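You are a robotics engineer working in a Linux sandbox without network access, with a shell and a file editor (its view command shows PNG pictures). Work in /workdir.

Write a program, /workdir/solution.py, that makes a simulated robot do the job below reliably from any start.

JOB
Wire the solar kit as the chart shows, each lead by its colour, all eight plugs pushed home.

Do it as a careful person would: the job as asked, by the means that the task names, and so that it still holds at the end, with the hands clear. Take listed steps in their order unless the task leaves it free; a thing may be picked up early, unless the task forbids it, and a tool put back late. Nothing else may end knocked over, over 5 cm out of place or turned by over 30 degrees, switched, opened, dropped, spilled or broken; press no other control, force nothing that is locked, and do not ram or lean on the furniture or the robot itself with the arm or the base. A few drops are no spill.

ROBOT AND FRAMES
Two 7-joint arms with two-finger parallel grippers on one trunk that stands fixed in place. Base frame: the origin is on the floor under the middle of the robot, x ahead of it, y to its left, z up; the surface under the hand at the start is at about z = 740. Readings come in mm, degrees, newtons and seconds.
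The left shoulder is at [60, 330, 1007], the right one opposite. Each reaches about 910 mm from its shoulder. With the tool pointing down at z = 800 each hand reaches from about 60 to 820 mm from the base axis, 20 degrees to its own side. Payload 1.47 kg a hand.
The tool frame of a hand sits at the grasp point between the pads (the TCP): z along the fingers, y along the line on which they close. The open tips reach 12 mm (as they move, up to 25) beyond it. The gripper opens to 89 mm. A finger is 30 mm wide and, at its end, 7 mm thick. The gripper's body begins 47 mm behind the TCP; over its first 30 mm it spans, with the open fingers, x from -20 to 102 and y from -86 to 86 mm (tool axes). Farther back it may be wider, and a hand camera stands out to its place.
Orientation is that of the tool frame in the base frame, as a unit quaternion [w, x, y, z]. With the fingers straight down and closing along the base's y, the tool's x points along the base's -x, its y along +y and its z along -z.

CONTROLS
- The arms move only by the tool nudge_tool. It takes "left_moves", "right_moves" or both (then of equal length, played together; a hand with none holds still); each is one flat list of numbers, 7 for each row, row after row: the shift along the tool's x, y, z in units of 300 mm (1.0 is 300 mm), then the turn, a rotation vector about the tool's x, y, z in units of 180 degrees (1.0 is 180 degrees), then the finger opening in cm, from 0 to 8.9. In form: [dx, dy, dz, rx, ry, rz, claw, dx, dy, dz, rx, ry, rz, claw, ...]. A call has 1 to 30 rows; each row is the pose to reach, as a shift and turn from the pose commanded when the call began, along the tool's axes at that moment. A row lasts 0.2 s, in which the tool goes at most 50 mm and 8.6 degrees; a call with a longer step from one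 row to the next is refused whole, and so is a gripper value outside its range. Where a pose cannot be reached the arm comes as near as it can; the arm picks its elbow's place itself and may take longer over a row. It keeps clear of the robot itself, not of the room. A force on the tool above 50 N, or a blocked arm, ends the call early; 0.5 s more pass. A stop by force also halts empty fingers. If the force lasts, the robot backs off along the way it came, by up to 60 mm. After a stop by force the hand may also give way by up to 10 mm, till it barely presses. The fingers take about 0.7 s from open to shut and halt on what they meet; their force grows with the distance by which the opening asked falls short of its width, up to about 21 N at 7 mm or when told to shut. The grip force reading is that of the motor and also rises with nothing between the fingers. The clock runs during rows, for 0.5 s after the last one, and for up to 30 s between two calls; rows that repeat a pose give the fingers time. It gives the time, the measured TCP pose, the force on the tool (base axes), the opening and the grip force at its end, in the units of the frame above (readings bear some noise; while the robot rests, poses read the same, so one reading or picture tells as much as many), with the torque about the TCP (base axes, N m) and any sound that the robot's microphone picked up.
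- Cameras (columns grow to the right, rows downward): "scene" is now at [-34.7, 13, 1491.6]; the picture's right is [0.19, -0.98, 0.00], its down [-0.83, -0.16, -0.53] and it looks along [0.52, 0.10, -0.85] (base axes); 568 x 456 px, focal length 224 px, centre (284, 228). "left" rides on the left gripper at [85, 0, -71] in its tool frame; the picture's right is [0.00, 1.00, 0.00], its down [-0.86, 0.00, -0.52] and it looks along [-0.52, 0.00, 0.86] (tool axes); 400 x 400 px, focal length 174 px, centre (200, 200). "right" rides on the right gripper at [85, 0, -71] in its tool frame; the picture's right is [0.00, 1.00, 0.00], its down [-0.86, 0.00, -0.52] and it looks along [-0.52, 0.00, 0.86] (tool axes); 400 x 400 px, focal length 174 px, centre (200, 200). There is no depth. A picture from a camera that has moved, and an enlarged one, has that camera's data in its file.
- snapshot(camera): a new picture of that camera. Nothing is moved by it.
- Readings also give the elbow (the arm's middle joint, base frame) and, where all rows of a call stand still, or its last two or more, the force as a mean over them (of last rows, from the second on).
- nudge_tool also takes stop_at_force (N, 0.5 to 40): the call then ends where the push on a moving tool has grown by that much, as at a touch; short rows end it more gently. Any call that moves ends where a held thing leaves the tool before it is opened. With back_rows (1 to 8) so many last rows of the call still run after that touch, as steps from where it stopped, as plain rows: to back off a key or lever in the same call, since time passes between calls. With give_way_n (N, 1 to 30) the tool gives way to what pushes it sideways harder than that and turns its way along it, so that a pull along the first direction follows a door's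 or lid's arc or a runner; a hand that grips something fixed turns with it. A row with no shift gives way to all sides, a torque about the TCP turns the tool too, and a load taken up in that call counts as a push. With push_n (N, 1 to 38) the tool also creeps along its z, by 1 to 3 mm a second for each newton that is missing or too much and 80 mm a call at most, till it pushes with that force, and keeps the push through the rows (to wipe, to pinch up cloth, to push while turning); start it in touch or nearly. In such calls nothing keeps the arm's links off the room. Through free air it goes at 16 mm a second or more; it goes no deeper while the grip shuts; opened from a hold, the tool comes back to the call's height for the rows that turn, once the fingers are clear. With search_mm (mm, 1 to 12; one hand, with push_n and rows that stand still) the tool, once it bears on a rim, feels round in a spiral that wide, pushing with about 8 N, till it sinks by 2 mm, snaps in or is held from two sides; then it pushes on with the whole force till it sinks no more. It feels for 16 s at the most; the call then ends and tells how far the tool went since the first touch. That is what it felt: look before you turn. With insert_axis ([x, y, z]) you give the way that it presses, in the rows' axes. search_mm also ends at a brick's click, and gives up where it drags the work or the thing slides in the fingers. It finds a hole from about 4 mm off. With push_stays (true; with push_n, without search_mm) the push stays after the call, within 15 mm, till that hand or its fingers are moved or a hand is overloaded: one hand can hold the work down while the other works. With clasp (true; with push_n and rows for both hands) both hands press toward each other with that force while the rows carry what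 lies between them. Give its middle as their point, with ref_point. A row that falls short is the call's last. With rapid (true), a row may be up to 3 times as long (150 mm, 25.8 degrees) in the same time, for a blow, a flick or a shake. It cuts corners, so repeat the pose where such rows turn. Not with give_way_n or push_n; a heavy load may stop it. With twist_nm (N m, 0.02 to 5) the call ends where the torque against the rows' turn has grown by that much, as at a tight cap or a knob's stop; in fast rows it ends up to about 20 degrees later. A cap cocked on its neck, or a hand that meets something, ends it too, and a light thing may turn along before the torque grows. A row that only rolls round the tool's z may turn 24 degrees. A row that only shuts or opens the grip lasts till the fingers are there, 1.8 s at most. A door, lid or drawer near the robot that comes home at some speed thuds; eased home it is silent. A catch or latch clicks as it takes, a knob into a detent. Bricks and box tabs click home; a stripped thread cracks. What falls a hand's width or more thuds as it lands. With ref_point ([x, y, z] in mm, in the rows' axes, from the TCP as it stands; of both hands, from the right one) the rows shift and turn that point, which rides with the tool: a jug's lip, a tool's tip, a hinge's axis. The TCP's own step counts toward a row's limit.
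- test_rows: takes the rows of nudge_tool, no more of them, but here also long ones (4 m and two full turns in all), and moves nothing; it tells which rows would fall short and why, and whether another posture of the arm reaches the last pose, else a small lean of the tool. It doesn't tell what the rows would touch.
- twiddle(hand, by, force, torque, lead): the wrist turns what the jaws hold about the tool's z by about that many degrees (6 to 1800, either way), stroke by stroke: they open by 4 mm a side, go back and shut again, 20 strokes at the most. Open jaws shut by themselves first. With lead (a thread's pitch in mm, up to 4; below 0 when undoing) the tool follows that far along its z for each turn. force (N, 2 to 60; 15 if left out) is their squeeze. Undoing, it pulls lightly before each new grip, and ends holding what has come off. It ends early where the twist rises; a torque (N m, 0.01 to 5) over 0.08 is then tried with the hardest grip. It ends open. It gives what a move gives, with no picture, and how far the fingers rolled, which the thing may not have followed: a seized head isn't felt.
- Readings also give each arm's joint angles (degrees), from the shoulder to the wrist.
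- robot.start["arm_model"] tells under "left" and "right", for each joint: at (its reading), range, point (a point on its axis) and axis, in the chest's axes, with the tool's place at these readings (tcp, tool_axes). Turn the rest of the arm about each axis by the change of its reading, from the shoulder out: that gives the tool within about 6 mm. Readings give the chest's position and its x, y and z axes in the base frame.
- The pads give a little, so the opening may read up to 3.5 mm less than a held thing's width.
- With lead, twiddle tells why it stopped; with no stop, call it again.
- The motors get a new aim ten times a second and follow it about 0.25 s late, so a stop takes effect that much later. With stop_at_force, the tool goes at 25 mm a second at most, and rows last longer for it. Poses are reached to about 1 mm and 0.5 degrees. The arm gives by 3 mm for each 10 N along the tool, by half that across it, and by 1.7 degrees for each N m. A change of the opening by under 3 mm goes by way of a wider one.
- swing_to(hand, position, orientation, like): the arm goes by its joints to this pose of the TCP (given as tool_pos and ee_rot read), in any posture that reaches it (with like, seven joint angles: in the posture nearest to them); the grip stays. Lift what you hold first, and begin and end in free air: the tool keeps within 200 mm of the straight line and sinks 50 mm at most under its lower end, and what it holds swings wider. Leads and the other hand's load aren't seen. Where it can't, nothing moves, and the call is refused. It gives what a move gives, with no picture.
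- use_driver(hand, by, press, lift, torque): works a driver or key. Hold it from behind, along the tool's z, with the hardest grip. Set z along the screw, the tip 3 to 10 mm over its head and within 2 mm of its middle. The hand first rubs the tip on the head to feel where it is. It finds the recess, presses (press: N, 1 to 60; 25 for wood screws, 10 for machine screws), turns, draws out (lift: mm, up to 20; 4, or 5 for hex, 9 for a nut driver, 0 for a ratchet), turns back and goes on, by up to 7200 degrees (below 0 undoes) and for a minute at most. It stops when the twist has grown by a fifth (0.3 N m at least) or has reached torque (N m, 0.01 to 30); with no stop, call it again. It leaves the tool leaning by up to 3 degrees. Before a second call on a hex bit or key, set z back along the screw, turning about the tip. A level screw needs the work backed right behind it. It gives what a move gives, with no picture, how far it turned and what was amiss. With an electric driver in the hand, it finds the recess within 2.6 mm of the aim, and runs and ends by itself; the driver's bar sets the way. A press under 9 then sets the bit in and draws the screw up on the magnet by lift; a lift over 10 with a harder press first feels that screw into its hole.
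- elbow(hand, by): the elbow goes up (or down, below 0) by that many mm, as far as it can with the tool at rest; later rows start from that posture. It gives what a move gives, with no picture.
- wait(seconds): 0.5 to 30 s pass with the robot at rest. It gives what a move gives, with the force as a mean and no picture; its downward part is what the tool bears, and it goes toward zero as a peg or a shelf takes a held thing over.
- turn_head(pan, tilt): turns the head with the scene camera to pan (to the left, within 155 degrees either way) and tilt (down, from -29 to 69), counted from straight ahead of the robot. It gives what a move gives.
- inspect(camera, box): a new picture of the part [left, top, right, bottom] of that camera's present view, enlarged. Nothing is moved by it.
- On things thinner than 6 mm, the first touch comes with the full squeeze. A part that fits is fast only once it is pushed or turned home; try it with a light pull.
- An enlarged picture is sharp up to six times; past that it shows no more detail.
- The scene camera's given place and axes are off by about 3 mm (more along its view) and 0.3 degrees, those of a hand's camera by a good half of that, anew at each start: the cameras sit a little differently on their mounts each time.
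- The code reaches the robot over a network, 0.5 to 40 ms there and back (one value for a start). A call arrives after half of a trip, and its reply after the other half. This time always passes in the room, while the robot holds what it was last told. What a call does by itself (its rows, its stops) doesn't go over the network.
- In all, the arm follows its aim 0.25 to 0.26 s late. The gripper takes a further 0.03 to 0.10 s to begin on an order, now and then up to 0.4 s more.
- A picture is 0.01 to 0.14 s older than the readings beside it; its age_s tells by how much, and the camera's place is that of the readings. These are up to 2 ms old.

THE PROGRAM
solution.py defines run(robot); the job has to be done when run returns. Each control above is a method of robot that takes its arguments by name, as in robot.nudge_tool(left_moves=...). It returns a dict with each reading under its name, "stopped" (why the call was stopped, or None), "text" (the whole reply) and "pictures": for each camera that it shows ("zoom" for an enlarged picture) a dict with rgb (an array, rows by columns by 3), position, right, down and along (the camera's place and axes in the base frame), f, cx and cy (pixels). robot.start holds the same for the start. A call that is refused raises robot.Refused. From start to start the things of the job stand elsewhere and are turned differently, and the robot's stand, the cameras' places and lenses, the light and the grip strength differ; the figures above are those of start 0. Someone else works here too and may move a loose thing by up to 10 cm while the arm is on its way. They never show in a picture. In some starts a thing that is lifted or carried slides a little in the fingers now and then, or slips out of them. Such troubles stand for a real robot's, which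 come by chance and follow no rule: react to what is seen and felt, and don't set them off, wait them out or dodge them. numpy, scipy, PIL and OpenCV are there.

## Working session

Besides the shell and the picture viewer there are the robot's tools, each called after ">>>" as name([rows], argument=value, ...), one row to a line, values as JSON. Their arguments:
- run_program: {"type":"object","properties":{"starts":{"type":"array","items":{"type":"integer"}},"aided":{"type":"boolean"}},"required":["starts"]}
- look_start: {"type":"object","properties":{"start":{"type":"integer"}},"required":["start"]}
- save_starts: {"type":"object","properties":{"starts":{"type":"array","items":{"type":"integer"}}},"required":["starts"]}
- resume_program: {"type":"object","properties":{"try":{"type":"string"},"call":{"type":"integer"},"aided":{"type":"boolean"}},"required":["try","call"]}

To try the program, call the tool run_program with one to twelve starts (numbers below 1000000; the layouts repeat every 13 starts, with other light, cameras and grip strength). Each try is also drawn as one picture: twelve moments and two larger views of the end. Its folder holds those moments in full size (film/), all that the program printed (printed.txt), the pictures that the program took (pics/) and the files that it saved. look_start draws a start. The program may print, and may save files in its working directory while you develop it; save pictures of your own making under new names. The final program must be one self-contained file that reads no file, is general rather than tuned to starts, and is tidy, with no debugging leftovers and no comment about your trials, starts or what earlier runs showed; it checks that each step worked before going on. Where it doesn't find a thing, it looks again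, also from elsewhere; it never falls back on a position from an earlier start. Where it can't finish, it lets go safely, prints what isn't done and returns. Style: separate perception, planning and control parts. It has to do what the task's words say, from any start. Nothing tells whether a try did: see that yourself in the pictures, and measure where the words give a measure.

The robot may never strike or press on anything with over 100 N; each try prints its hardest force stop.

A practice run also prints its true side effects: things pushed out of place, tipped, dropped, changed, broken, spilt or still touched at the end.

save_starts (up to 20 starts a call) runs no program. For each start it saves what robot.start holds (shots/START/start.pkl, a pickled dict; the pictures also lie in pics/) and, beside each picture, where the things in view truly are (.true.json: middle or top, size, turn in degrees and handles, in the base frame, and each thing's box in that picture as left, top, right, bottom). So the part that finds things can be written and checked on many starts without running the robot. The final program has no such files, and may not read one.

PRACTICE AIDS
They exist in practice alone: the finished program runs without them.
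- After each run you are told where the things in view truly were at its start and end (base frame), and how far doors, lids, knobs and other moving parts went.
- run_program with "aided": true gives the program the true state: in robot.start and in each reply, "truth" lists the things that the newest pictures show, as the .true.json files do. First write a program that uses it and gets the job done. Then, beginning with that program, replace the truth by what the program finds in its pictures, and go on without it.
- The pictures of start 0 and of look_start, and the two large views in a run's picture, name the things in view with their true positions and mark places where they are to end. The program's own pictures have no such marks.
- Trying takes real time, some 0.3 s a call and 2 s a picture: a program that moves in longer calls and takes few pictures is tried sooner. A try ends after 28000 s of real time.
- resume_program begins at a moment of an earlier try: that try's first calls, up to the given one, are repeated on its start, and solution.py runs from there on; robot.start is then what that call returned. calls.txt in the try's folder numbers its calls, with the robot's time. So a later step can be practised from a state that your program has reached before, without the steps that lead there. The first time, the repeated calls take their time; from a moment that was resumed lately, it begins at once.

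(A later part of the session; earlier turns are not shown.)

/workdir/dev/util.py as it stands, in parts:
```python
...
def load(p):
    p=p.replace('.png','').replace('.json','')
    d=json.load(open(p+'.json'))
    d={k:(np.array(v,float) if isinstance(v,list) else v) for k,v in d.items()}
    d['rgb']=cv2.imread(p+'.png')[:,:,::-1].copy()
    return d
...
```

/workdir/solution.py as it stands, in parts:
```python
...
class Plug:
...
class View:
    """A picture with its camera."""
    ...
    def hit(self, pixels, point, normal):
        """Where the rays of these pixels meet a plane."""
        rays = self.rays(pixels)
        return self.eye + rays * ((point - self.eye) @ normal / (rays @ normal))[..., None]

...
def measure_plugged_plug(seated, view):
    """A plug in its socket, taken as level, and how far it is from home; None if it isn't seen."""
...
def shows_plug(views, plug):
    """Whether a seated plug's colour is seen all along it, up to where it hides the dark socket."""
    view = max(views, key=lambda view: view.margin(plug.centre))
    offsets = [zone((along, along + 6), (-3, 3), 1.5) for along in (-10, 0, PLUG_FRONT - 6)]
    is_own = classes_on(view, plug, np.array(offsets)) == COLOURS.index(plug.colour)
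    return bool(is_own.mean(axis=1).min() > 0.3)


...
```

View /workdir/runs/029_start458472/film.png

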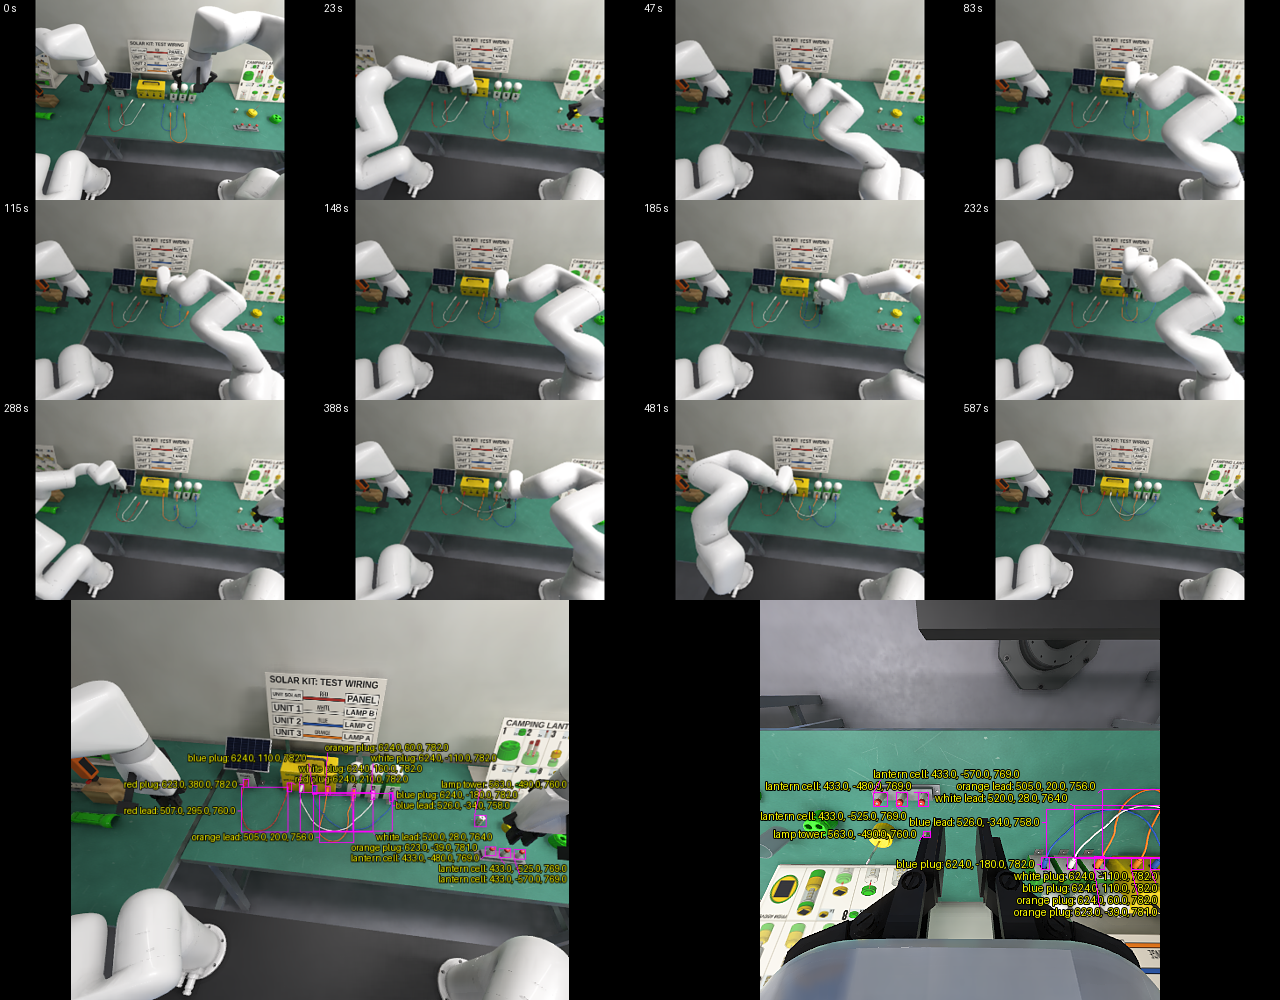

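```bash
cd /workdir; sed -n 980,1350p solution.py
```

```text
        return (np.exp(-(gaps / 40) ** 2).sum() + awkwardness(plug) + opening
                + 0.1 * half_done + 0.3 * on_top)

    def cost(socket, waiting):
        return trouble(socket, waiting) + least_cost(waiting - {socket})

    @lru_cache(maxsize=None)
    def least_cost(waiting):
        return min((cost(socket, waiting) for socket in waiting), default=0)

    return [cost(task.socket, frozenset(lying)) for task in tasks]


# ---- Making room ---------------------------------------------------------------------

@dataclass
class Shift:
    """A way to move a plug: a pinch on its lead, the widths that may have, and where it goes."""
    cost: float
    grip: Pose
    widths: tuple
    route: list


def spot_costs(bench, task, kit):
    """For each place on the bench, how badly it suits a task's plug."""
    comes_along = np.linalg.norm(bench.points - task.plug.at(-15), axis=2) < 45
    clutter = np.where(comes_along, bench.clutter(task.plug.colour), bench.clutter())
    taken = cv2.GaussianBlur(cv2.blur(clutter, (44, 50)), (0, 0), 6)
    distance = kit.distance(bench.points)
    return 3000 * taken + 5 * (np.maximum(100 - distance, 0) + np.maximum(distance - 220, 0))


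def free_spot(bench, task, kit, near):
    """A task's plug as it would lie, pointing at the devices, at a clear place near a point."""
    from_other = bench.points - task.other_plug.centre
    distance = np.linalg.norm(bench.points - near, axis=2)
    # A cable loops if its plug is pushed back or past the other one, and must not come taut.
    costs = (spot_costs(bench, task, kit) + 0.5 * distance + 3 * np.maximum(35 - distance, 0)
             + 0.5 * np.maximum((near - bench.points) @ kit.inward, 0)
             + 2 * np.maximum(60 - from_other @ kit.own_side(task.socket), 0)
             + 3 * np.maximum(np.linalg.norm(from_other, axis=2) - 0.7 * CABLE_LENGTH, 0))
    middle = bench.points.reshape(-1, 3)[costs.argmin()]
    return Plug(task.plug.colour, at_height(middle, BENCH_Z + PLUG_RADIUS), kit.inward)


def unhookings(bench, tasks):
    """Tasks with a detour that frees two leads lying hooked into each other, the shortest first.

    Such a plug's cable runs over the other lead and then under it; the plug is lifted back across.
    """
    under = {task: bench.underpasses(task.plug) for task in tasks}
    options = []
    for task, partner, other in permutations(tasks, 3):
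        plug, anchors = task.plug, {**under[partner], **under[task]}
        if (partner.plug is not task.other_plug or other.plug.colour not in anchors
                or plug.colour not in under[other]):
            continue
        anchor, path = anchors[other.plug.colour], bench.follow_cable(plug, 0.6 * CABLE_LENGTH)
        above, below = (np.linalg.norm(path - point, axis=1).argmin()
                        for point in (under[other][plug.colour], anchor))
        if above < below < len(path) - 1:
            length, strand = path_length(path[:below + 1]), other.plug.centre - anchor
            across = np.sign((anchor - plug.centre) @ left_of(strand)) * left_of(strand)
            axis = heading(yaw_of(strand + 50 * across))
            spot = Plug(plug.colour, anchor + (0.9 * length - PLUG_TAIL) * axis, axis)
            options.append((length, replace(task, detour=spot)))
    return [task for _, task in sorted(options, key=lambda option: option[0])]


def lifts(bench, plug, spot, kit):
    """Ways to lift a plug onto a spot, with a pinch on its body that may rest on other cables."""
    needed = (yaw_of(spot.axis) - yaw_of(plug.axis) + 180) % 360 - 180
    clutter, foreign, bulky = bench.clutter(), bench.clutter(plug.colour), bench.clutter(width=9)
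    # The fingers would crush a cable that lies across the plug, as its own always may.
    own = clutter * bench.layer(plug.colour)
    for along in (0, 12, -12):
        place = (plug.at(along), plug.axis)
        cost = (abs(along) + 100 * crowding(bench, clutter, *place)
                + 1000 * crowding(bench, bulky + 3 * own, *place)
                + 1000 * covering(bench, foreign, *place, 2 * PLUG_RADIUS))
        for share, way in product((1, 0.5), (1, -1)):
            axis = heading(yaw_of(plug.axis) + share * needed)
            grip = pinch_pose(plug.at(along), way * plug.axis).moved(2 * UP)
            end = pinch_pose(spot.centre + along * axis, way * axis).moved(3.5 * UP)
            yield Shift(cost + 0.4 * (1 - share) * abs(needed) - 10 * way * plug.axis @ kit.inward,
                        grip, PLUG_WIDTHS, [grip.moved(45 * UP), end.moved(45 * UP), end])


def tows(bench, task, kit):
    """Ways to drag a plug to a clearer place by its cable, which then runs straight to the hand."""
    plug = task.plug
    ways = np.repeat([heading(yaw) for yaw in range(0, 360, 10)], 9, axis=0)
    drags = np.tile(np.linspace(40, 120, 9), 36)
    spots = plug.centre + drags[:, None] * ways
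    costs = (bench.look_up(spot_costs(bench, task, kit), spots) + 0.3 * drags
             + 40 * (1 + ways @ kit.inward))
    clutter, foreign = bench.clutter(), bench.clutter(plug.colour)
    path = bench.follow_cable(plug, 0.6 * CABLE_LENGTH)
    for index in range(3, len(path) - 3, 2):
        point = path[index - 2:index + 3].mean(axis=0)
        direction = unit(path[index - 3] - path[index + 3])
        length = path_length(path[:index + 1])
        ends = spots + 0.95 * (length - PLUG_TAIL) * ways
        spans = np.linalg.norm(ends - task.other_plug.at(PLUG_TAIL), axis=1)
        totals = (costs + 3 * np.maximum(spans - 0.85 * (CABLE_LENGTH - length), 0)
                  + 5 * np.maximum(kit.distance(ends) - 300, 0) + 40 * (1 + ways @ direction))
        taken = (crowding(bench, clutter, point, direction)
                 + covering(bench, foreign, point, direction, 3 * PLUG_RADIUS))
        for way in (direction, -direction):
            grip, end = pinch_pose(point, way), pinch_pose(ends[totals.argmin()], way).moved(4 * UP)
            cost = 30 + 0.3 * length + 1000 * taken + 0.3 * totals.min() - 10 * way @ kit.inward
            yield Shift(cost, grip, CABLE_WIDTHS, [grip.moved(14 * UP), end.moved(10 * UP), end])


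def shifts(bench, task, kit, pinched):
    """The ways to move a plug, the best first; a pinch where one was tried before comes later."""
    def cost(shift):
        nearby = sum(np.linalg.norm(shift.grip.position - place) < 25 for place in pinched)
        return shift.cost + 80 * nearby

    spot = task.detour or free_spot(bench, task, kit, task.plug.centre)
    ways = [*lifts(bench, task.plug, spot, kit), *([] if task.detour else tows(bench, task, kit))]
    return sorted((shift for shift in ways
                   if has_room(shift.grip, kit) and has_room(shift.route[-1], kit)), key=cost)


# ======================================================================================
# Control
# ======================================================================================

ROW_SECONDS = 0.2
ROWS_PER_CALL = 30
MOST_ROW_TURN = 8.0
STEADYING_ROWS = 3
TRAVEL_SPEED = 225.0
CARRY_SPEED = 125.0
FEED_STEP = 1.5
OPEN, SHUT = 22.0, 0.0
STOP_FORCE = 13.0
MOST_PUSH = 18.0
CABLE_PULL = 3.5

PARK_PLACES = {"left": (330.0, 430.0, 1020.0), "right": (330.0, -400.0, 1020.0)}
PARK_POSTURE = [55, -60, -45, 133, -40, 98, -155]


class Rig:
    """The robot with its newest readings."""

    def __init__(self, robot):
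        self.robot = robot
        self.readings = dict(robot.start)

    def call(self, control, **arguments):
        try:
            reply = getattr(self.robot, control)(**arguments)
        except self.robot.Refused as refusal:
            raise Setback(f"{control} was refused: {refusal}") from refusal
        self.readings.update(reply)
        return reply

    def snapshot(self, camera):
        return View(self.call("snapshot", camera=camera)["pictures"][camera])

    def zoom(self, camera, whole, points, error):
        """An enlarged view of some points, from a camera whose given place is off by `error`."""
        pixels = whole.project(np.asarray(points) + error)
        low = np.clip(np.floor(pixels.min(axis=0)), 0, whole.size - 20)
        high = np.clip(np.ceil(pixels.max(axis=0)), low + 20, whole.size)
        box = [int(value) for value in (*low, *high)]
        view = View(self.call("inspect", camera=camera, box=box)["pictures"]["zoom"])
        view.eye = view.eye - error
        return view


class Hand:
    """One arm. `goal` is the pose last commanded, from which the rows of a move count.

    `camera_error` is what is known to be wrong in its camera's given place, in the tool frame;
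    `skew` is how far off the middle the camera still sees what is held between the fingers.
    """

    def __init__(self, rig, side):
        self.rig, self.side = rig, side
        self.goal, self.opening = self.pose, min(self.width, 89.0)
        self.park_joints, self.parked = None, False
        self.camera = View(rig.readings["pictures"][side])
        self.camera_eye = self.pose.to_tool(self.camera.eye)
        self.camera_axes = self.camera.axes @ self.pose.rotation
        self.camera_error, self.skew = np.zeros(3), 0.0

    def reading(self, name):
        return np.array(self.rig.readings[f"{self.side}_{name}"], float)

    @property
    def pose(self):
        rotation = Rotation.from_quat(np.roll(self.reading("ee_rot"), -1))
        return Pose(self.reading("tool_pos"), rotation.as_matrix())

    @property
    def force(self):
        return self.reading("ft_force")

    @property
    def width(self):
        return float(self.reading("width"))

    def look(self, point, radius):
        """An enlarged view, from this hand's camera, of what is within a radius of a point."""
        self.camera.eye = self.pose.to_base(self.camera_eye)
        self.camera.axes = self.camera_axes @ self.pose.rotation.T
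        across = radius * self.camera.axes[:2]
        return self.rig.zoom(self.side, self.camera, point + np.vstack([across, -across]),
                             self.pose.rotation @ self.camera_error)

    def rows(self, poses):
        rows = [(*self.goal.to_tool(pose.position) / 300, *self.goal.turn_to(pose) / 180,
                 self.opening / 10) for pose in poses]
        return {f"{self.side}_moves": np.ravel(rows).tolist()}

    def can_follow(self, route):
        try:
            return "fall short" not in self.rig.call("test_rows", **self.rows(route))["text"]
        except Setback:
            return False

    def move(self, *route, speed=TRAVEL_SPEED, rest=0, touch=None):
        """Follows a route and rests for some rows at its end; returns the last reply's text.

        With `touch` (N) it goes slowly, and stops where it meets that force.
        """
        poses, last = [], self.goal
        for pose in route:
            count = max(np.linalg.norm(pose.position - last.position) / (speed * ROW_SECONDS),
                        np.linalg.norm(last.turn_to(pose)) / MOST_ROW_TURN, 1)
            shares = np.linspace(0, 1, int(np.ceil(count)) + 1)[1:]
            poses += [last.toward(pose, share) for share in shares]
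            last = pose
        poses += [last] * rest
        options = {"stop_at_force": touch} if touch else {}
        self.parked = False
        for first in range(0, len(poses), ROWS_PER_CALL):
            part = poses[first:first + ROWS_PER_CALL]
            reply = self.rig.call("nudge_tool", **self.rows(part), **options)
            self.goal = part[-1]
            if reply["stopped"] or "out of reach" in reply["text"]:
                self.goal = self.pose
                reason = str(reply["stopped"] or "out of reach").split(";")[0].split(": ")[-1]
                raise Setback(f"the {self.side} hand stopped: {reason}")
        return reply["text"]

    def shift(self, vector, **options):
        return self.move(self.goal.moved(vector), **options)

    def settle(self, pose, tolerance=0.6):
        """Takes out what the arm's measured position still differs from a pose nearby."""
        for _ in range(3):
            error = pose.position - self.pose.position
            if np.linalg.norm(error) < tolerance or self.force[2] > 3.5:
                return
            self.move(Pose(self.goal.position + error, pose.rotation), speed=30, rest=1)

    def lower(self, pose):
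        """Goes the last short way down to a pose, and gives up at anything that is in the way."""
        near = pose.moved(2.5 * UP)
        with suppress(Setback):
            self.move(Pose(self.goal.position + near.position - self.pose.position, pose.rotation),
                      touch=4)
        if self.pose.position[2] > near.position[2] + 2.5 or self.force[2] > 4:
            raise Setback("something is under the fingers")
        self.settle(pose)
        # Closing fingers reach a little farther, so they must not rest on anything.
        for _ in range(3):
            if self.force[2] < 1.8:
                return
            self.shift(0.8 * UP, rest=1)
        if self.force[2] > 1.8:
            raise Setback("something is under the fingers")

    def set_down(self, pose):
        """Goes straight down toward a pose's height, until what is held touches."""
        with suppress(Setback):
            self.shift((pose.position - self.goal.position) * UP, touch=3)

    def set_fingers(self, opening):
        self.opening = opening
        self.move(self.goal, rest=1)

    def grip(self, least, most):
        self.set_fingers(SHUT)
        if not least < self.width < most:
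            raise Setback(f"the fingers closed to {self.width:.1f} mm")

    def relax(self):
        """Lets go of the force that the arm is bent by."""
        self.move(self.pose, speed=15, rest=1)

    def park(self):
        """Goes up and aside, out of the head camera's way, into the same posture each time."""
        if self.parked:
            return
        place = Pose(np.array(PARK_PLACES[self.side]), attitude(heading(0), 0))
        if self.park_joints is not None:
            self.opening = OPEN
            rise = np.clip(BENCH_Z + 130 - self.goal.position[2], 0, None)
            with suppress(Setback):
                self.move(self.goal.moved(rise * UP - 0.2 * rise * heading(0)), place)
        if (self.park_joints is None
                or np.abs(self.reading("joint angles") - self.park_joints).max() > 10):
            self.rig.call("swing_to", hand=self.side, position=place.position.tolist(),
                          orientation=[0, 0, 1, 0], like=PARK_POSTURE)
            self.goal, self.park_joints = self.pose, self.reading("joint angles")
        self.parked = True


def feel_ahead(hand, direction, reach):
    """Creeps on until the fingers touch something; returns where their forward corner is then."""
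    for _ in range(int(reach / FEED_STEP)):
        hand.shift(FEED_STEP * direction, rest=2)
        if -hand.force @ direction > 3:
            return hand.pose.to_base(FINGER_CORNER)
    raise Setback(f"the {hand.side} hand feels nothing ahead")


def push_in(hand, held, mouth, inward, slide=2.5):
    """Feeds a held plug into a socket in small steps, up to its stop; True if it has snapped in.

    The arm bends under the push, so each step steers the tip back onto the socket's axis. The
    push also ends when the plug must have slid in the fingers by `slide`.
    """
    left, snapped = left_of(inward), False
    for _ in range(30):
        miss = mouth - hand.pose.to_base(held.at(PLUG_TIP))
        depth, push = -miss @ inward, -hand.force @ inward
        if depth > PIN_LENGTH + slide or push > (STOP_FORCE if snapped else MOST_PUSH):
            break
        aside = 0.1 * hand.force @ left if depth > 2.5 else 0.7 * miss @ left
        rise = 0.7 * miss[2] + (0.3 if push > 2 else 0)
        if "snap" in hand.shift(FEED_STEP * inward + aside * left + rise * UP, rest=1):
            hand.shift(1.0 * inward, rest=1)
            snapped = True
    return snapped


def pin_is_caught(hand, inward):
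    """Whether the held plug's pin keeps the hand from swaying sideways."""
    left, places = left_of(inward), []
    for step in (3, -6, 3):
        hand.shift(step * left, rest=2)
        places.append(hand.pose.position @ left)
    return places[0] - places[1] < 3


# ======================================================================================
# The job
# ======================================================================================

HEAD_AIMS = ((7, 50), (7, 42), (0, 57), (30, 48), (-20, 48), (60, 45), (-50, 45))
MOST_ROUNDS = 50
MOST_CAMERA_ERROR = 10.0
MOST_SLIDE = 2.0
GOOD_GAP, MOST_GAP = 0.5, 1.4


class Wiring:
    """The steps of the job, and what is known about the kit."""

    def __init__(self, robot):
        self.rig = Rig(robot)
        self.hands = {side: Hand(self.rig, side) for side in SIDES}
```

```bash
cd /workdir; sed -n 1350,1700p solution.py
```

```text
        self.hands = {side: Hand(self.rig, side) for side in SIDES}
        self.head = self.kit = self.bench = None
        self.head_error = np.zeros(3)
        self.close_sightings, self.phantoms = [], []
        self.tried, self.pinched = [], []
        self.shifted, self.unhooked = Counter(), Counter()

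    def park(self, but=None):
        for hand in self.hands.values():
            if hand is not but:
                hand.park()

    # ---- Looking ----

    def head_zoom(self, kit, distances, lefts, heights):
        corners = [kit.place(*corner) for corner in product(distances, lefts, heights)]
        return self.rig.zoom("scene", self.head, corners, self.head_error)

    def study_kit(self):
        """Finds the sockets and gives each the colour that the chart asks for."""
        for (pan, tilt), extra in product(HEAD_AIMS, (0, 80)):
            self.rig.call("turn_head", pan=pan, tilt=tilt)
            self.head = self.rig.snapshot("scene")
            kit = find_kit(self.head)
            if kit is None:
                continue
            views = [self.head_zoom(kit, [0], lefts, (0, 110))
                     for lefts in ((-120, 300 + extra), (-370 - extra, 40))]
            kit = find_kit(views[0]) or kit
            kit.sockets = find_sockets(views, kit)
            chart = self.head_zoom(kit, [-170], (-330 - extra, 170 + extra), (110, 430))
            colours = read_chart(chart, kit)
            if kit.sockets and colours:
                for socket in kit.sockets:
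                    socket.colour = colours[socket.label]
                self.kit = kit
                return
        raise Setback("the sockets and the chart weren't found")

    def align_cameras(self):
        """Makes the hands' cameras agree with touch, and the head camera with them."""
        sockets = self.kit.sockets
        for hand in self.hands.values():
            for socket in sockets[2:5]:
                if self.use(hand, self.align_hand, socket):
                    break
        errors = [socket.position - seen for socket in sockets for seen in socket.seen_by.values()]
        if errors:
            self.head_error = at_height(np.mean(errors, axis=0), 0)
            self.kit.shift(-self.head_error)

    def align_hand(self, hand, socket):
        """Touches a socket lightly, to learn how much too far ahead a hand's camera sees things."""
        inward, mouth = self.kit.inward, self.locate(hand, socket)
        before = finger_pose(mouth - MOST_CAMERA_ERROR * inward, inward)
        hand.opening = SHUT
        hand.move(before, speed=CARRY_SPEED, rest=1)
        error = (mouth - feel_ahead(hand, inward, 2.5 * MOST_CAMERA_ERROR)) @ inward * inward
        hand.camera_error, socket.seen_by[hand.side] = error @ before.rotation, mouth - error
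        hand.move(before, speed=CARRY_SPEED)

    def survey(self):
        """Maps the bench and sees which sockets are filled."""
        kit = self.kit
        views = [self.head_zoom(kit, (-40, 340), lefts, [0])
                 for lefts in ((-480, -140), (-160, 200), (180, 520))]
        self.bench = Bench(views, kit.place(175, 20, 0), kit.inward, (1000, 350))
        for socket in kit.sockets:
            socket.filled = shows_plug(views, socket.seated_plug(kit.inward))

    def tasks(self):
        """The tasks on the mapped bench, corrected by what the hands have seen from nearby."""
        plugs = [plug for colour in COLOURS for plug in self.bench.plugs(colour)
                 if not any(plug.is_near(phantom, 10) for phantom in self.phantoms)]
        for plug, sighting in product(plugs, self.close_sightings):
            if plug.is_near(sighting, 15) and plug.axis @ sighting.axis < -0.9:
                plug.axis = -plug.axis
        return open_tasks(plugs, self.kit)

    def search(self):
        """Looks for lying plugs with the hands' cameras; returns the tasks first found."""
        kit, self.phantoms = self.kit, []
        for left, distance in product((0, 200, -220, 350, -400), (200, 290)):
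            middle = kit.place(distance - 50, left, 0)
            hand = self.hands[hands_for(middle, kit)[0]]
            pose = finger_pose(middle + 190 * UP, kit.inward, lean=LEAN + 10)
            if hand.can_follow([pose]):
                hand.move(pose, rest=STEADYING_ROWS)
                self.bench = Bench([hand.look(middle, 190)], middle, kit.inward, (400, 300))
                hand.park()
                tasks = self.tasks()
                if tasks:
                    return tasks
        return []

    def locate(self, hand, socket):
        """An empty socket's mouth as this hand's camera sees it, from two or more sides."""
        views = []
        for left, height in ((50, 65), (-50, 65), (20, 90), (-25, 50)):
            if hand.side in socket.seen_by:
                break
            hand.move(socket_viewpoint(socket, self.kit, left, height), rest=STEADYING_ROWS)
            views.append(hand.look(socket.position, 40))
            mouth = triangulate_socket(views, socket.position, self.kit.inward)
            if mouth is not None:
                socket.seen_by[hand.side] = mouth
        if hand.side not in socket.seen_by:
            raise Setback(f"socket {socket.label} isn't seen clearly")
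        return socket.seen_by[hand.side]

    def look_closely(self, hand, guess, viewpoint):
        """A hand's view of a lying plug, and the plug as it is seen there."""
        hand.move(hand.goal.toward(viewpoint, 0.6).moved(15 * UP), viewpoint, rest=STEADYING_ROWS)
        view = hand.look(guess.centre, 55)
        for plug in Bench([view], guess.centre, self.kit.inward, (130, 130)).plugs(guess.colour):
            if plug.is_near(guess, 25):
                self.close_sightings = [plug]
                return view, plug
        self.phantoms.append(guess)
        raise Setback(f"the {guess.colour} plug isn't where it was")

    def look_into(self, hand, socket):
        """The plug in a socket, and how far it is from home."""
        seated = socket.seated_plug(self.kit.inward, hand.side)
        for left in (0, 30, -30):
            pose = socket_viewpoint(socket, self.kit, left, 40)
            rise = max(0, pose.position[2] - hand.goal.position[2])
            hand.move(hand.goal.moved(rise * UP), pose, rest=STEADYING_ROWS)
            found = measure_plugged_plug(seated, hand.look(seated.centre, 32))
            if found:
                return found
        raise Setback(f"the plug in socket {socket.label} isn't seen clearly")

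    # ---- Plugging in ----

    def pick_up(self, hand, guess):
        """Measures a lying plug from two viewpoints and grips it; returns it in the tool frame."""
        first, found = self.look_closely(hand, guess, hover_pose(grasp_pose(guess), self.kit))
        plug = measure_lying_plug(found, [first]) if found.axis @ guess.axis > 0.9 else None
        if plug is None:
            raise Setback(f"the {guess.colour} plug doesn't lie as it seemed to")
        hand.move(grasp_pose(plug).moved(20 * UP), speed=CARRY_SPEED, rest=STEADYING_ROWS)
        second = hand.look(plug.centre, 32)
        plug = measure_lying_plug(found, [first, second])
        if plug is None:
            raise Setback(f"the {guess.colour} plug has moved")
        if is_overlaid(second, plug) or not has_room(grasp_pose(plug), self.kit, margin=4):
            raise Setback(f"there is no room for the hand at the {guess.colour} plug")
        hand.lower(grasp_pose(plug))
        hand.grip(*PLUG_WIDTHS)
        return hand.pose.take(plug)

    def put_down(self, hand, pose):
        """Lays down the plug that the hand may hold, in this pose of the hand."""
        if hand.width < PLUG_RADIUS:
            return
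        retreat = max(0, 75 - self.kit.distance(hand.goal.position))
        clear = hand.goal.moved(-retreat * self.kit.inward)
        rise = min(CARRY_HEIGHT, 15 + np.hypot(*(pose.position - clear.position)[:2]))
        high = Pose(at_height(clear.position, pose.position[2] + rise), clear.rotation)
        hand.move(clear, high, pose.moved(rise * UP), pose.moved(15 * UP), speed=CARRY_SPEED)
        hand.set_down(pose.moved(2 * UP))

    def feed(self, hand, held, socket):
        """Measures the plug held before a socket and pushes it in; True if it has snapped."""
        inward, mouth = self.kit.inward, socket.seen_by[hand.side]
        expected = hand.pose.carry(held)
        seen = measure_held_plug(expected, hand.look(expected.centre, 30))
        if seen is None or abs(seen.at(PLUG_TIP) - expected.at(PLUG_TIP))[2] > MOST_SLIDE:
            raise Setback(f"the {held.colour} plug has slid in the fingers")
        held = hand.pose.take(seen)
        hand.skew = held.centre[1]
        aim = aiming_pose(held, mouth - 3 * inward, inward)
        hand.move(aim, speed=40, rest=1)
        hand.settle(aim)
        snapped = push_in(hand, held, mouth, inward)
        hand.relax()
        if not snapped and not pin_is_caught(hand, inward):
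            del socket.seen_by[hand.side]
            raise Setback(f"the {held.colour} plug missed socket {socket.label}")
        return snapped

    def plug_in(self, hand, task):
        """Takes a plug to its socket and pushes it home."""
        self.tried.append(task.plug)
        self.shifted[task.socket] = 0
        mouth = self.locate(hand, task.socket)
        held = self.pick_up(hand, task.plug)
        # If its cable catches on the way, the plug goes back to where it lay.
        refuge = hand.goal
        try:
            hand.move(*carry_route(hand.goal, held, mouth, self.kit), speed=CARRY_SPEED,
                      rest=STEADYING_ROWS, touch=CABLE_PULL)
            refuge = grasp_pose(free_spot(self.bench, task, self.kit, mouth))
            snapped = self.feed(hand, held, task.socket)
        except Setback:
            self.put_down(hand, refuge)
            raise
        hand.set_fingers(OPEN)
        if not snapped:
            self.secure(hand, task.socket)

    def grip_plugged(self, hand, plug, ahead):
        """Grips a plug in a socket, this far ahead of its sleeve; returns it in the tool frame."""
        pose = sleeve_pose(plug).moved(ahead * plug.axis - hand.skew * self.kit.left)
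        hand.move(pose.moved(20 * UP), speed=CARRY_SPEED)
        hand.lower(pose)
        hand.grip(1, PLUG_WIDTHS[1])
        return hand.pose.take(plug)

    def push_from_behind(self, hand, plug, gap):
        """Straightens a plug that sits short of home, and pushes against its shoulder."""
        held, tip, inward = self.grip_plugged(hand, plug, 0), plug.at(PLUG_TIP), self.kit.inward
        hand.move(aiming_pose(held, tip, inward), speed=20)
        push_in(hand, held, tip + (gap - PIN_LENGTH) * inward, inward, slide=7)
        hand.relax()
        hand.set_fingers(OPEN)

    def secure(self, hand, socket):
        """Sees that a plug is home. One that won't go home is pulled out, to be plugged in anew."""
        plug, gap = self.look_into(hand, socket)
        for limit in (GOOD_GAP, MOST_GAP):
            if gap > limit:
                self.push_from_behind(hand, plug, gap)
                plug, gap = self.look_into(hand, socket)
        if gap > MOST_GAP:
            self.grip_plugged(hand, plug, 20)
            task = Task(plug, socket, self.kit.other_socket(socket).seated_plug(self.kit.inward))
            self.put_down(hand, grasp_pose(free_spot(self.bench, task, self.kit, socket.position)))
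            raise Setback(f"the plug wouldn't go home in socket {socket.label}")
        socket.checked = True

    # ---- Making room ----

    def make_room(self, hand, task):
        """Lifts a plug onto a clear spot or, if it can't be got at, drags it there by its cable."""
        self.shifted[task.socket] += 1
        _, plug = self.look_closely(hand, task.plug, overview_pose(task.plug, self.kit))
        for shift in shifts(self.bench, replace(task, plug=plug), self.kit, self.pinched):
            approach = [shift.grip.moved(70 * UP), shift.grip.moved(20 * UP)]
            if hand.can_follow([*approach, shift.grip, *shift.route]):
                self.pinched.append(shift.grip.position)
                hand.move(*approach)
                hand.lower(shift.grip)
                hand.grip(*shift.widths)
                try:
                    hand.move(*shift.route[:-1], touch=CABLE_PULL)
                finally:
                    hand.set_down(shift.route[-1])
                hand.set_fingers(OPEN)
                return
        raise Setback(f"the {hand.side} hand can't get at the {plug.colour} plug")

    def unhook(self, hand, task):
        """Takes a plug on its detour. The lead comes free when its other plug goes in first."""
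        self.unhooked[task.socket] += 1
        self.make_room(hand, task)

    # ---- Choosing the next step ----

    def next_step(self, tasks):
        """The hand, the step and the task to go on with; what hasn't helped before comes later."""
        kit, options = self.kit, []

        def add_shift(cost, step, task):
            sides = hands_for(task.plug.centre, kit)[::-1 if self.shifted[task.socket] % 2 else 1]
            options.append((cost, step, task, sides, [overview_pose(task.plug, kit)]))

        for task in unhookings(self.bench, tasks):
            if self.unhooked[task.socket] < 2:
                add_shift(0, self.unhook, task)
        for task, cost in zip(tasks, order_costs(self.bench, tasks, kit)):
            if self.unhooked[task.socket] and not kit.other_socket(task.socket).filled:
                cost += 3
            fits = has_room(grasp_pose(task.plug), kit)
            free = fits and lies_free(self.bench, task.plug)
            if fits:
                tries = sum(task.plug.is_near(plug, 8) for plug in self.tried)
                options.append((cost + (0 if free else 2) + tries, self.plug_in, task,
                                hands_for(task.socket.position, kit), plugging_route(task, kit)))
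            add_shift(cost + (1.5 if free else 0.3) + 0.7 * self.shifted[task.socket],
                      self.make_room, task)
        for _, step, task, sides, route in sorted(options, key=lambda option: option[0]):
            for side in sides:
                if self.hands[side].can_follow(route):
                    return self.hands[side], step, task
        raise Setback("no loose plug can be reached")

    def work(self):
        """Looks at the bench and deals with one plug, or checks them all when none is left."""
        self.survey()
        if all(socket.filled for socket in self.kit.sockets):
            for socket in self.unfinished():
                side = next(iter(socket.seen_by), hands_for(socket.position, self.kit)[0])
                self.use(self.hands[side], self.secure, socket)
            return
        tasks = self.tasks() or self.search()
        if not tasks:
            raise Setback("no loose plug is seen")
        hand, step, task = self.next_step(tasks)
        for socket in self.kit.sockets:
            socket.checked = False
        self.use(hand, step, task)

    def use(self, hand, step, subject):
        """Attempts a step with one hand, the other out of its way; after a setback it lets go."""
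        self.park(but=hand)
        hand.opening = OPEN
        worked = attempt(step, hand, subject)
        if not worked and hand.width < OPEN - 2:
            hand.set_fingers(OPEN)
        return worked

    def unfinished(self):
        return [socket for socket in self.kit.sockets if not (socket.filled and socket.checked)]


def attempt(step, *arguments):
    """Does a step; False, with the reason printed, if it didn't work out."""
    try:
        step(*arguments)
    except Setback as setback:
        print(f"Setback: {setback}.")
        return False
    return True


def run(robot):
    wiring = Wiring(robot)
    attempt(wiring.park)
    if not attempt(wiring.study_kit):
        print("Not done: nothing is wired.")
        return
    attempt(wiring.align_cameras)
    attempt(wiring.park)
    for _ in range(MOST_ROUNDS):
        attempt(wiring.work)
        attempt(wiring.park)
        if not wiring.unfinished():
            print("All eight plugs are home.")
            return
    for socket in wiring.unfinished():
        fault = "isn't known to be home" if socket.filled else "is missing"
        print(f"Not done: the {socket.colour} plug in socket {socket.label} {fault}.")
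```

```bash
cd /workdir/runs; ls 029_start458472; head -c 1200 029_start458472/calls.txt; echo; for d in 029_*; do echo $d snaps=$(grep -ci snap\\b $d/calls.txt) pops=$(grep -ci 'pop' $d/calls.txt) thud=$(grep -ci thud $d/calls.txt); done
```

```text
calls.txt
film
film.png
pics
printed.txt
solution.py
1 1.9 s swing_to
2 3.6 s swing_to
3 4.7 s turn_head
4 4.7 s snapshot
5 4.7 s inspect
6 4.8 s inspect
7 5.3 s inspect
8 9.1 s nudge_tool
9 9.1 s inspect
10 10.9 s nudge_tool
11 10.9 s inspect
12 12.5 s nudge_tool
13 13.6 s nudge_tool
14 14.7 s nudge_tool
15 15.8 s nudge_tool
16 17.0 s nudge_tool
17 18.1 s nudge_tool
18 19.2 s nudge_tool
19 20.4 s nudge_tool
20 21.5 s nudge_tool
21 22.6 s nudge_tool
22 23.7 s nudge_tool
23 24.9 s nudge_tool
24 25.7 s nudge_tool
25 28.7 s nudge_tool
26 33.1 s nudge_tool
27 33.1 s inspect
28 34.9 s nudge_tool
29 34.9 s inspect
30 36.5 s nudge_tool
31 37.6 s nudge_tool
32 38.7 s nudge_tool
33 39.9 s nudge_tool
34 41.0 s nudge_tool
35 42.1 s nudge_tool
36 43.2 s nudge_tool
37 44.4 s nudge_tool
38 45.5 s nudge_tool
39 46.6 s nudge_tool
40 47.8 s nudge_tool
41 48.9 s nudge_tool
42 49.8 s nudge_tool
43 53.8 s nudge_tool
44 53.8 s inspect
45 53.9 s inspect
46 53.9 s inspect
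47 54.9 s test_rows
48 57.4 s nudge_tool
49 57.4 s inspect
50 57.5 s test_rows
51 59.0 s nudge_tool
52 60.1 s nudge_tool
53 61.0 s nudge_tool
54 61.9 s nudge_tool
55 62.9 s nudge_tool
56 64.0 s nudge_tool
57 70.3 s nudge_tool
58 72.7 s nudge_tool
59 73.8 s nudge_tool
60 76.5 s nudge_tool

029_start18635 snaps=0 pops=0 thud=0
029_start243104 snaps=0 pops=0 thud=0
029_start2976 snaps=0 pops=0 thud=0
029_start458472 snaps=0 pops=0 thud=0
029_start467099 snaps=0 pops=0 thud=0
029_start596144 snaps=0 pops=0 thud=0
029_start638684 snaps=0 pops=0 thud=0
029_start650421 snaps=0 pops=0 thud=0
029_start784313 snaps=0 pops=0 thud=0
029_start808756 snaps=0 pops=0 thud=0
029_start822349 snaps=0 pops=0 thud=0
029_start901734 snaps=0 pops=0 thud=0
```

```bash
cd /workdir/runs; ls 029_start458472/pics | tail -24; ls 029_start243104/pics | tail -24; tail -30 029_start458472/calls.txt; cat ../dev/sh2.py
```

```text
478_zoom.json
478_zoom.png
497_zoom.json
497_zoom.png
498_zoom.json
498_zoom.png
499_zoom.json
499_zoom.png
501_zoom.json
501_zoom.png
503_zoom.json
503_zoom.png
505_zoom.json
505_zoom.png
508_zoom.json
508_zoom.png
511_zoom.json
511_zoom.png
513_zoom.json
513_zoom.png
515_zoom.json
515_zoom.png
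517_zoom.json
517_zoom.png
405_zoom.json
405_zoom.png
425_zoom.json
425_zoom.png
426_zoom.json
426_zoom.png
427_zoom.json
427_zoom.png
429_zoom.json
429_zoom.png
432_zoom.json
432_zoom.png
434_zoom.json
434_zoom.png
436_zoom.json
436_zoom.png
439_zoom.json
439_zoom.png
441_zoom.json
441_zoom.png
443_zoom.json
443_zoom.png
445_zoom.json
445_zoom.png
446 552.4 s nudge_tool
447 553.3 s nudge_tool
448 554.2 s nudge_tool
449 555.1 s nudge_tool
450 556.1 s nudge_tool
451 557.2 s nudge_tool
452 558.7 s nudge_tool
453 561.7 s nudge_tool
454 561.7 s inspect
455 561.7 s inspect
456 561.8 s inspect
457 564.8 s nudge_tool
458 564.8 s inspect
459 567.0 s nudge_tool
460 567.0 s inspect
461 568.8 s nudge_tool
462 568.8 s inspect
463 570.6 s nudge_tool
464 570.6 s inspect
465 573.5 s nudge_tool
466 577.4 s nudge_tool
467 577.4 s inspect
468 579.4 s nudge_tool
469 579.5 s inspect
470 581.2 s nudge_tool
471 581.3 s inspect
472 583.1 s nudge_tool
473 583.1 s inspect
474 585.7 s nudge_tool
475 586.8 s swing_to
import sys
from util import *
ims=[];S=int(sys.argv[2])
for a in sys.argv[3:]:
    if '_' in a: run=a;continue
    im=cv2.imread(picmap(run)[int(a)])
    im=cv2.resize(im,(int(im.shape[1]*S/im.shape[0]),S),interpolation=cv2.INTER_AREA if S<im.shape[0] else cv2.INTER_CUBIC)
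    cv2.putText(im,run[-2:]+' #'+a,(4,18),0,0.6,(0,255,255),2);ims.append(im)
sheet(ims,'../v.png',int(sys.argv[1]),bgr=True)
```

```bash
cd /workdir/dev; python - <<'E'
import cv2, numpy as np, glob
rows=[]
for run in ("029_start458472","029_start243104","029_start784313"):
    fs=sorted(glob.glob(f"../runs/{run}/pics/*_zoom.png"))[-8:]
    ims=[cv2.resize(cv2.imread(f),(240,240),interpolation=cv2.INTER_AREA) for f in fs]
    rows.append(np.hstack(ims))
cv2.imwrite("../v.png",np.vstack(rows))
E
python - <<'E'
import sys, glob, json, numpy as np, cv2
sys.path.insert(0,'/workdir')
import solution as S
for d in sorted(glob.glob('/workdir/runs/029_*')):
    fs=sorted(glob.glob(d+'/pics/*_zoom.png'))[-8:]
    face=640 if int(d.split('start')[1])%13 in (1,7) else 540
    out=[]
    for f in fs:
        j=json.load(open(f[:-4]+'.json'))
        j=j.get('camera',j)
        pic=dict(j); pic['rgb']=cv2.imread(f)[...,::-1]
        try: v=S.View(pic)
        except Exception as e: print(j.keys()); raise
        # the view is centred on the seated plug
        c=v.hit(v.size/2,np.array([0,0,782.]),S.UP)
        best=None
        for col in S.COLOURS:
            for dx in (0,-2,2):
                r=S.measure_plugged_plug(S.Plug(col,c+np.array([dx,0,0]),np.array([1.,0,0])),v)
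                if r and S.shows_plug([v],r[0]): best=(col[0],round(float(r[1]),1)); break
            if best: break
        out.append(best)
    print(d[-12:],out)
E
```

```text
9_start18635 [('r', 0.1), ('r', -0.2), ('w', -0.5), ('b', -0.3), ('o', -0.4), ('o', -0.3), ('w', -0.1), ('b', -0.4)]
_start243104 [('r', 0.5), ('r', 0.4), ('w', 0.1), ('b', 0.2), ('o', -0.2), ('o', -0.2), ('w', -0.1), ('b', -0.2)]
29_start2976 [('r', 0.4), ('r', 0.2), ('w', -0.2), ('b', 0.2), ('o', 0.4), ('o', 0.5), ('w', 0.7), ('b', 0.4)]
_start458472 [('r', 0.5), ('r', 0.1), ('w', -0.1), ('b', -0.0), ('o', -0.7), ('o', 0.1), ('w', -0.2), ('b', -0.5)]
_start467099 [('r', 0.8), ('r', 0.6), ('w', 0.3), ('b', 0.1), ('o', -0.0), ('o', 0.2), ('w', 0.4), ('b', -0.0)]
_start596144 [('r', 0.9), ('r', 0.6), ('w', 0.5), None, ('o', -1.0), ('o', -0.9), ('w', -0.1), ('b', -0.8)]
_start638684 [('r', 0.6), ('r', 0.3), ('w', 0.4), ('b', 0.2), ('o', -0.7), ('o', -0.6), ('w', -0.4), ('b', -0.5)]
_start650421 [('r', -0.1), ('r', -0.3), ('w', -0.5), ('b', -0.3), ('o', -0.3), ('o', -0.3), ('w', 0.2), ('b', -0.4)]
_start784313 [('r', 0.9), ('r', 1.0), ('w', 0.7), None, ('o', -0.1), ('o', -0.3), ('w', 0.2), ('b', -0.2)]
_start808756 [('r', -0.1), ('r', -0.4), ('w', -0.7), ('b', -0.8), ('o', 0.0), ('o', -0.1), ('w', 0.3), ('b', -0.1)]
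_start822349 [('r', 0.1), ('r', -0.1), ('w', -0.3), ('b', -0.3), ('o', 0.1), ('o', 0.1), ('w', 0.4), ('b', 0.1)]
_start901734 [('r', 0.1), ('r', -0.0), ('w', -0.3), ('b', -0.2), ('o', -0.4), ('o', -0.2), ('w', 0.1), ('b', -0.3)]
```

View /workdir/v.png

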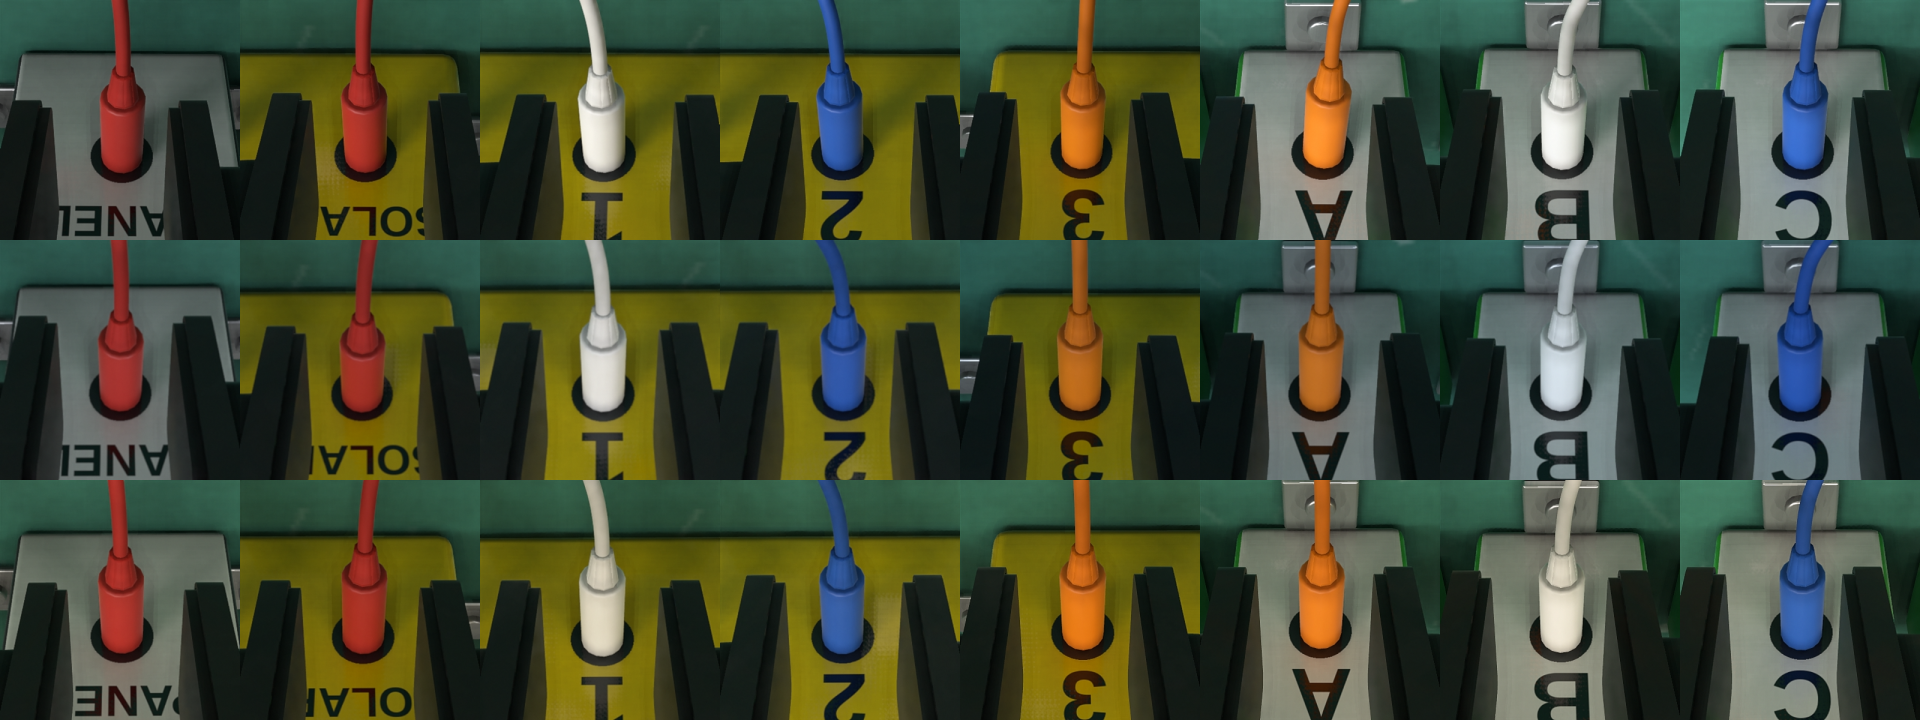

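```bash
cd /workdir; python -c "
import random,glob; random.seed(13); l=[13*random.randrange(10,70000)+k for k in (1,3,4,6,7,8,10)]+[388022,739036,241747,788341,273144]
used={int(d.split('start')[1]) for d in glob.glob('runs/*_start*')}
print(l,[x%13 for x in l],[x for x in l if x in used])"; cmp solution.py runs/029_start2976/solution.py && echo same
```

```text
[441455, 495563, 316593, 392983, 250881, 383794, 319407, 388022, 739036, 241747, 788341, 273144] [1, 3, 4, 6, 7, 8, 10, 11, 12, 12, 8, 1] []
same
```

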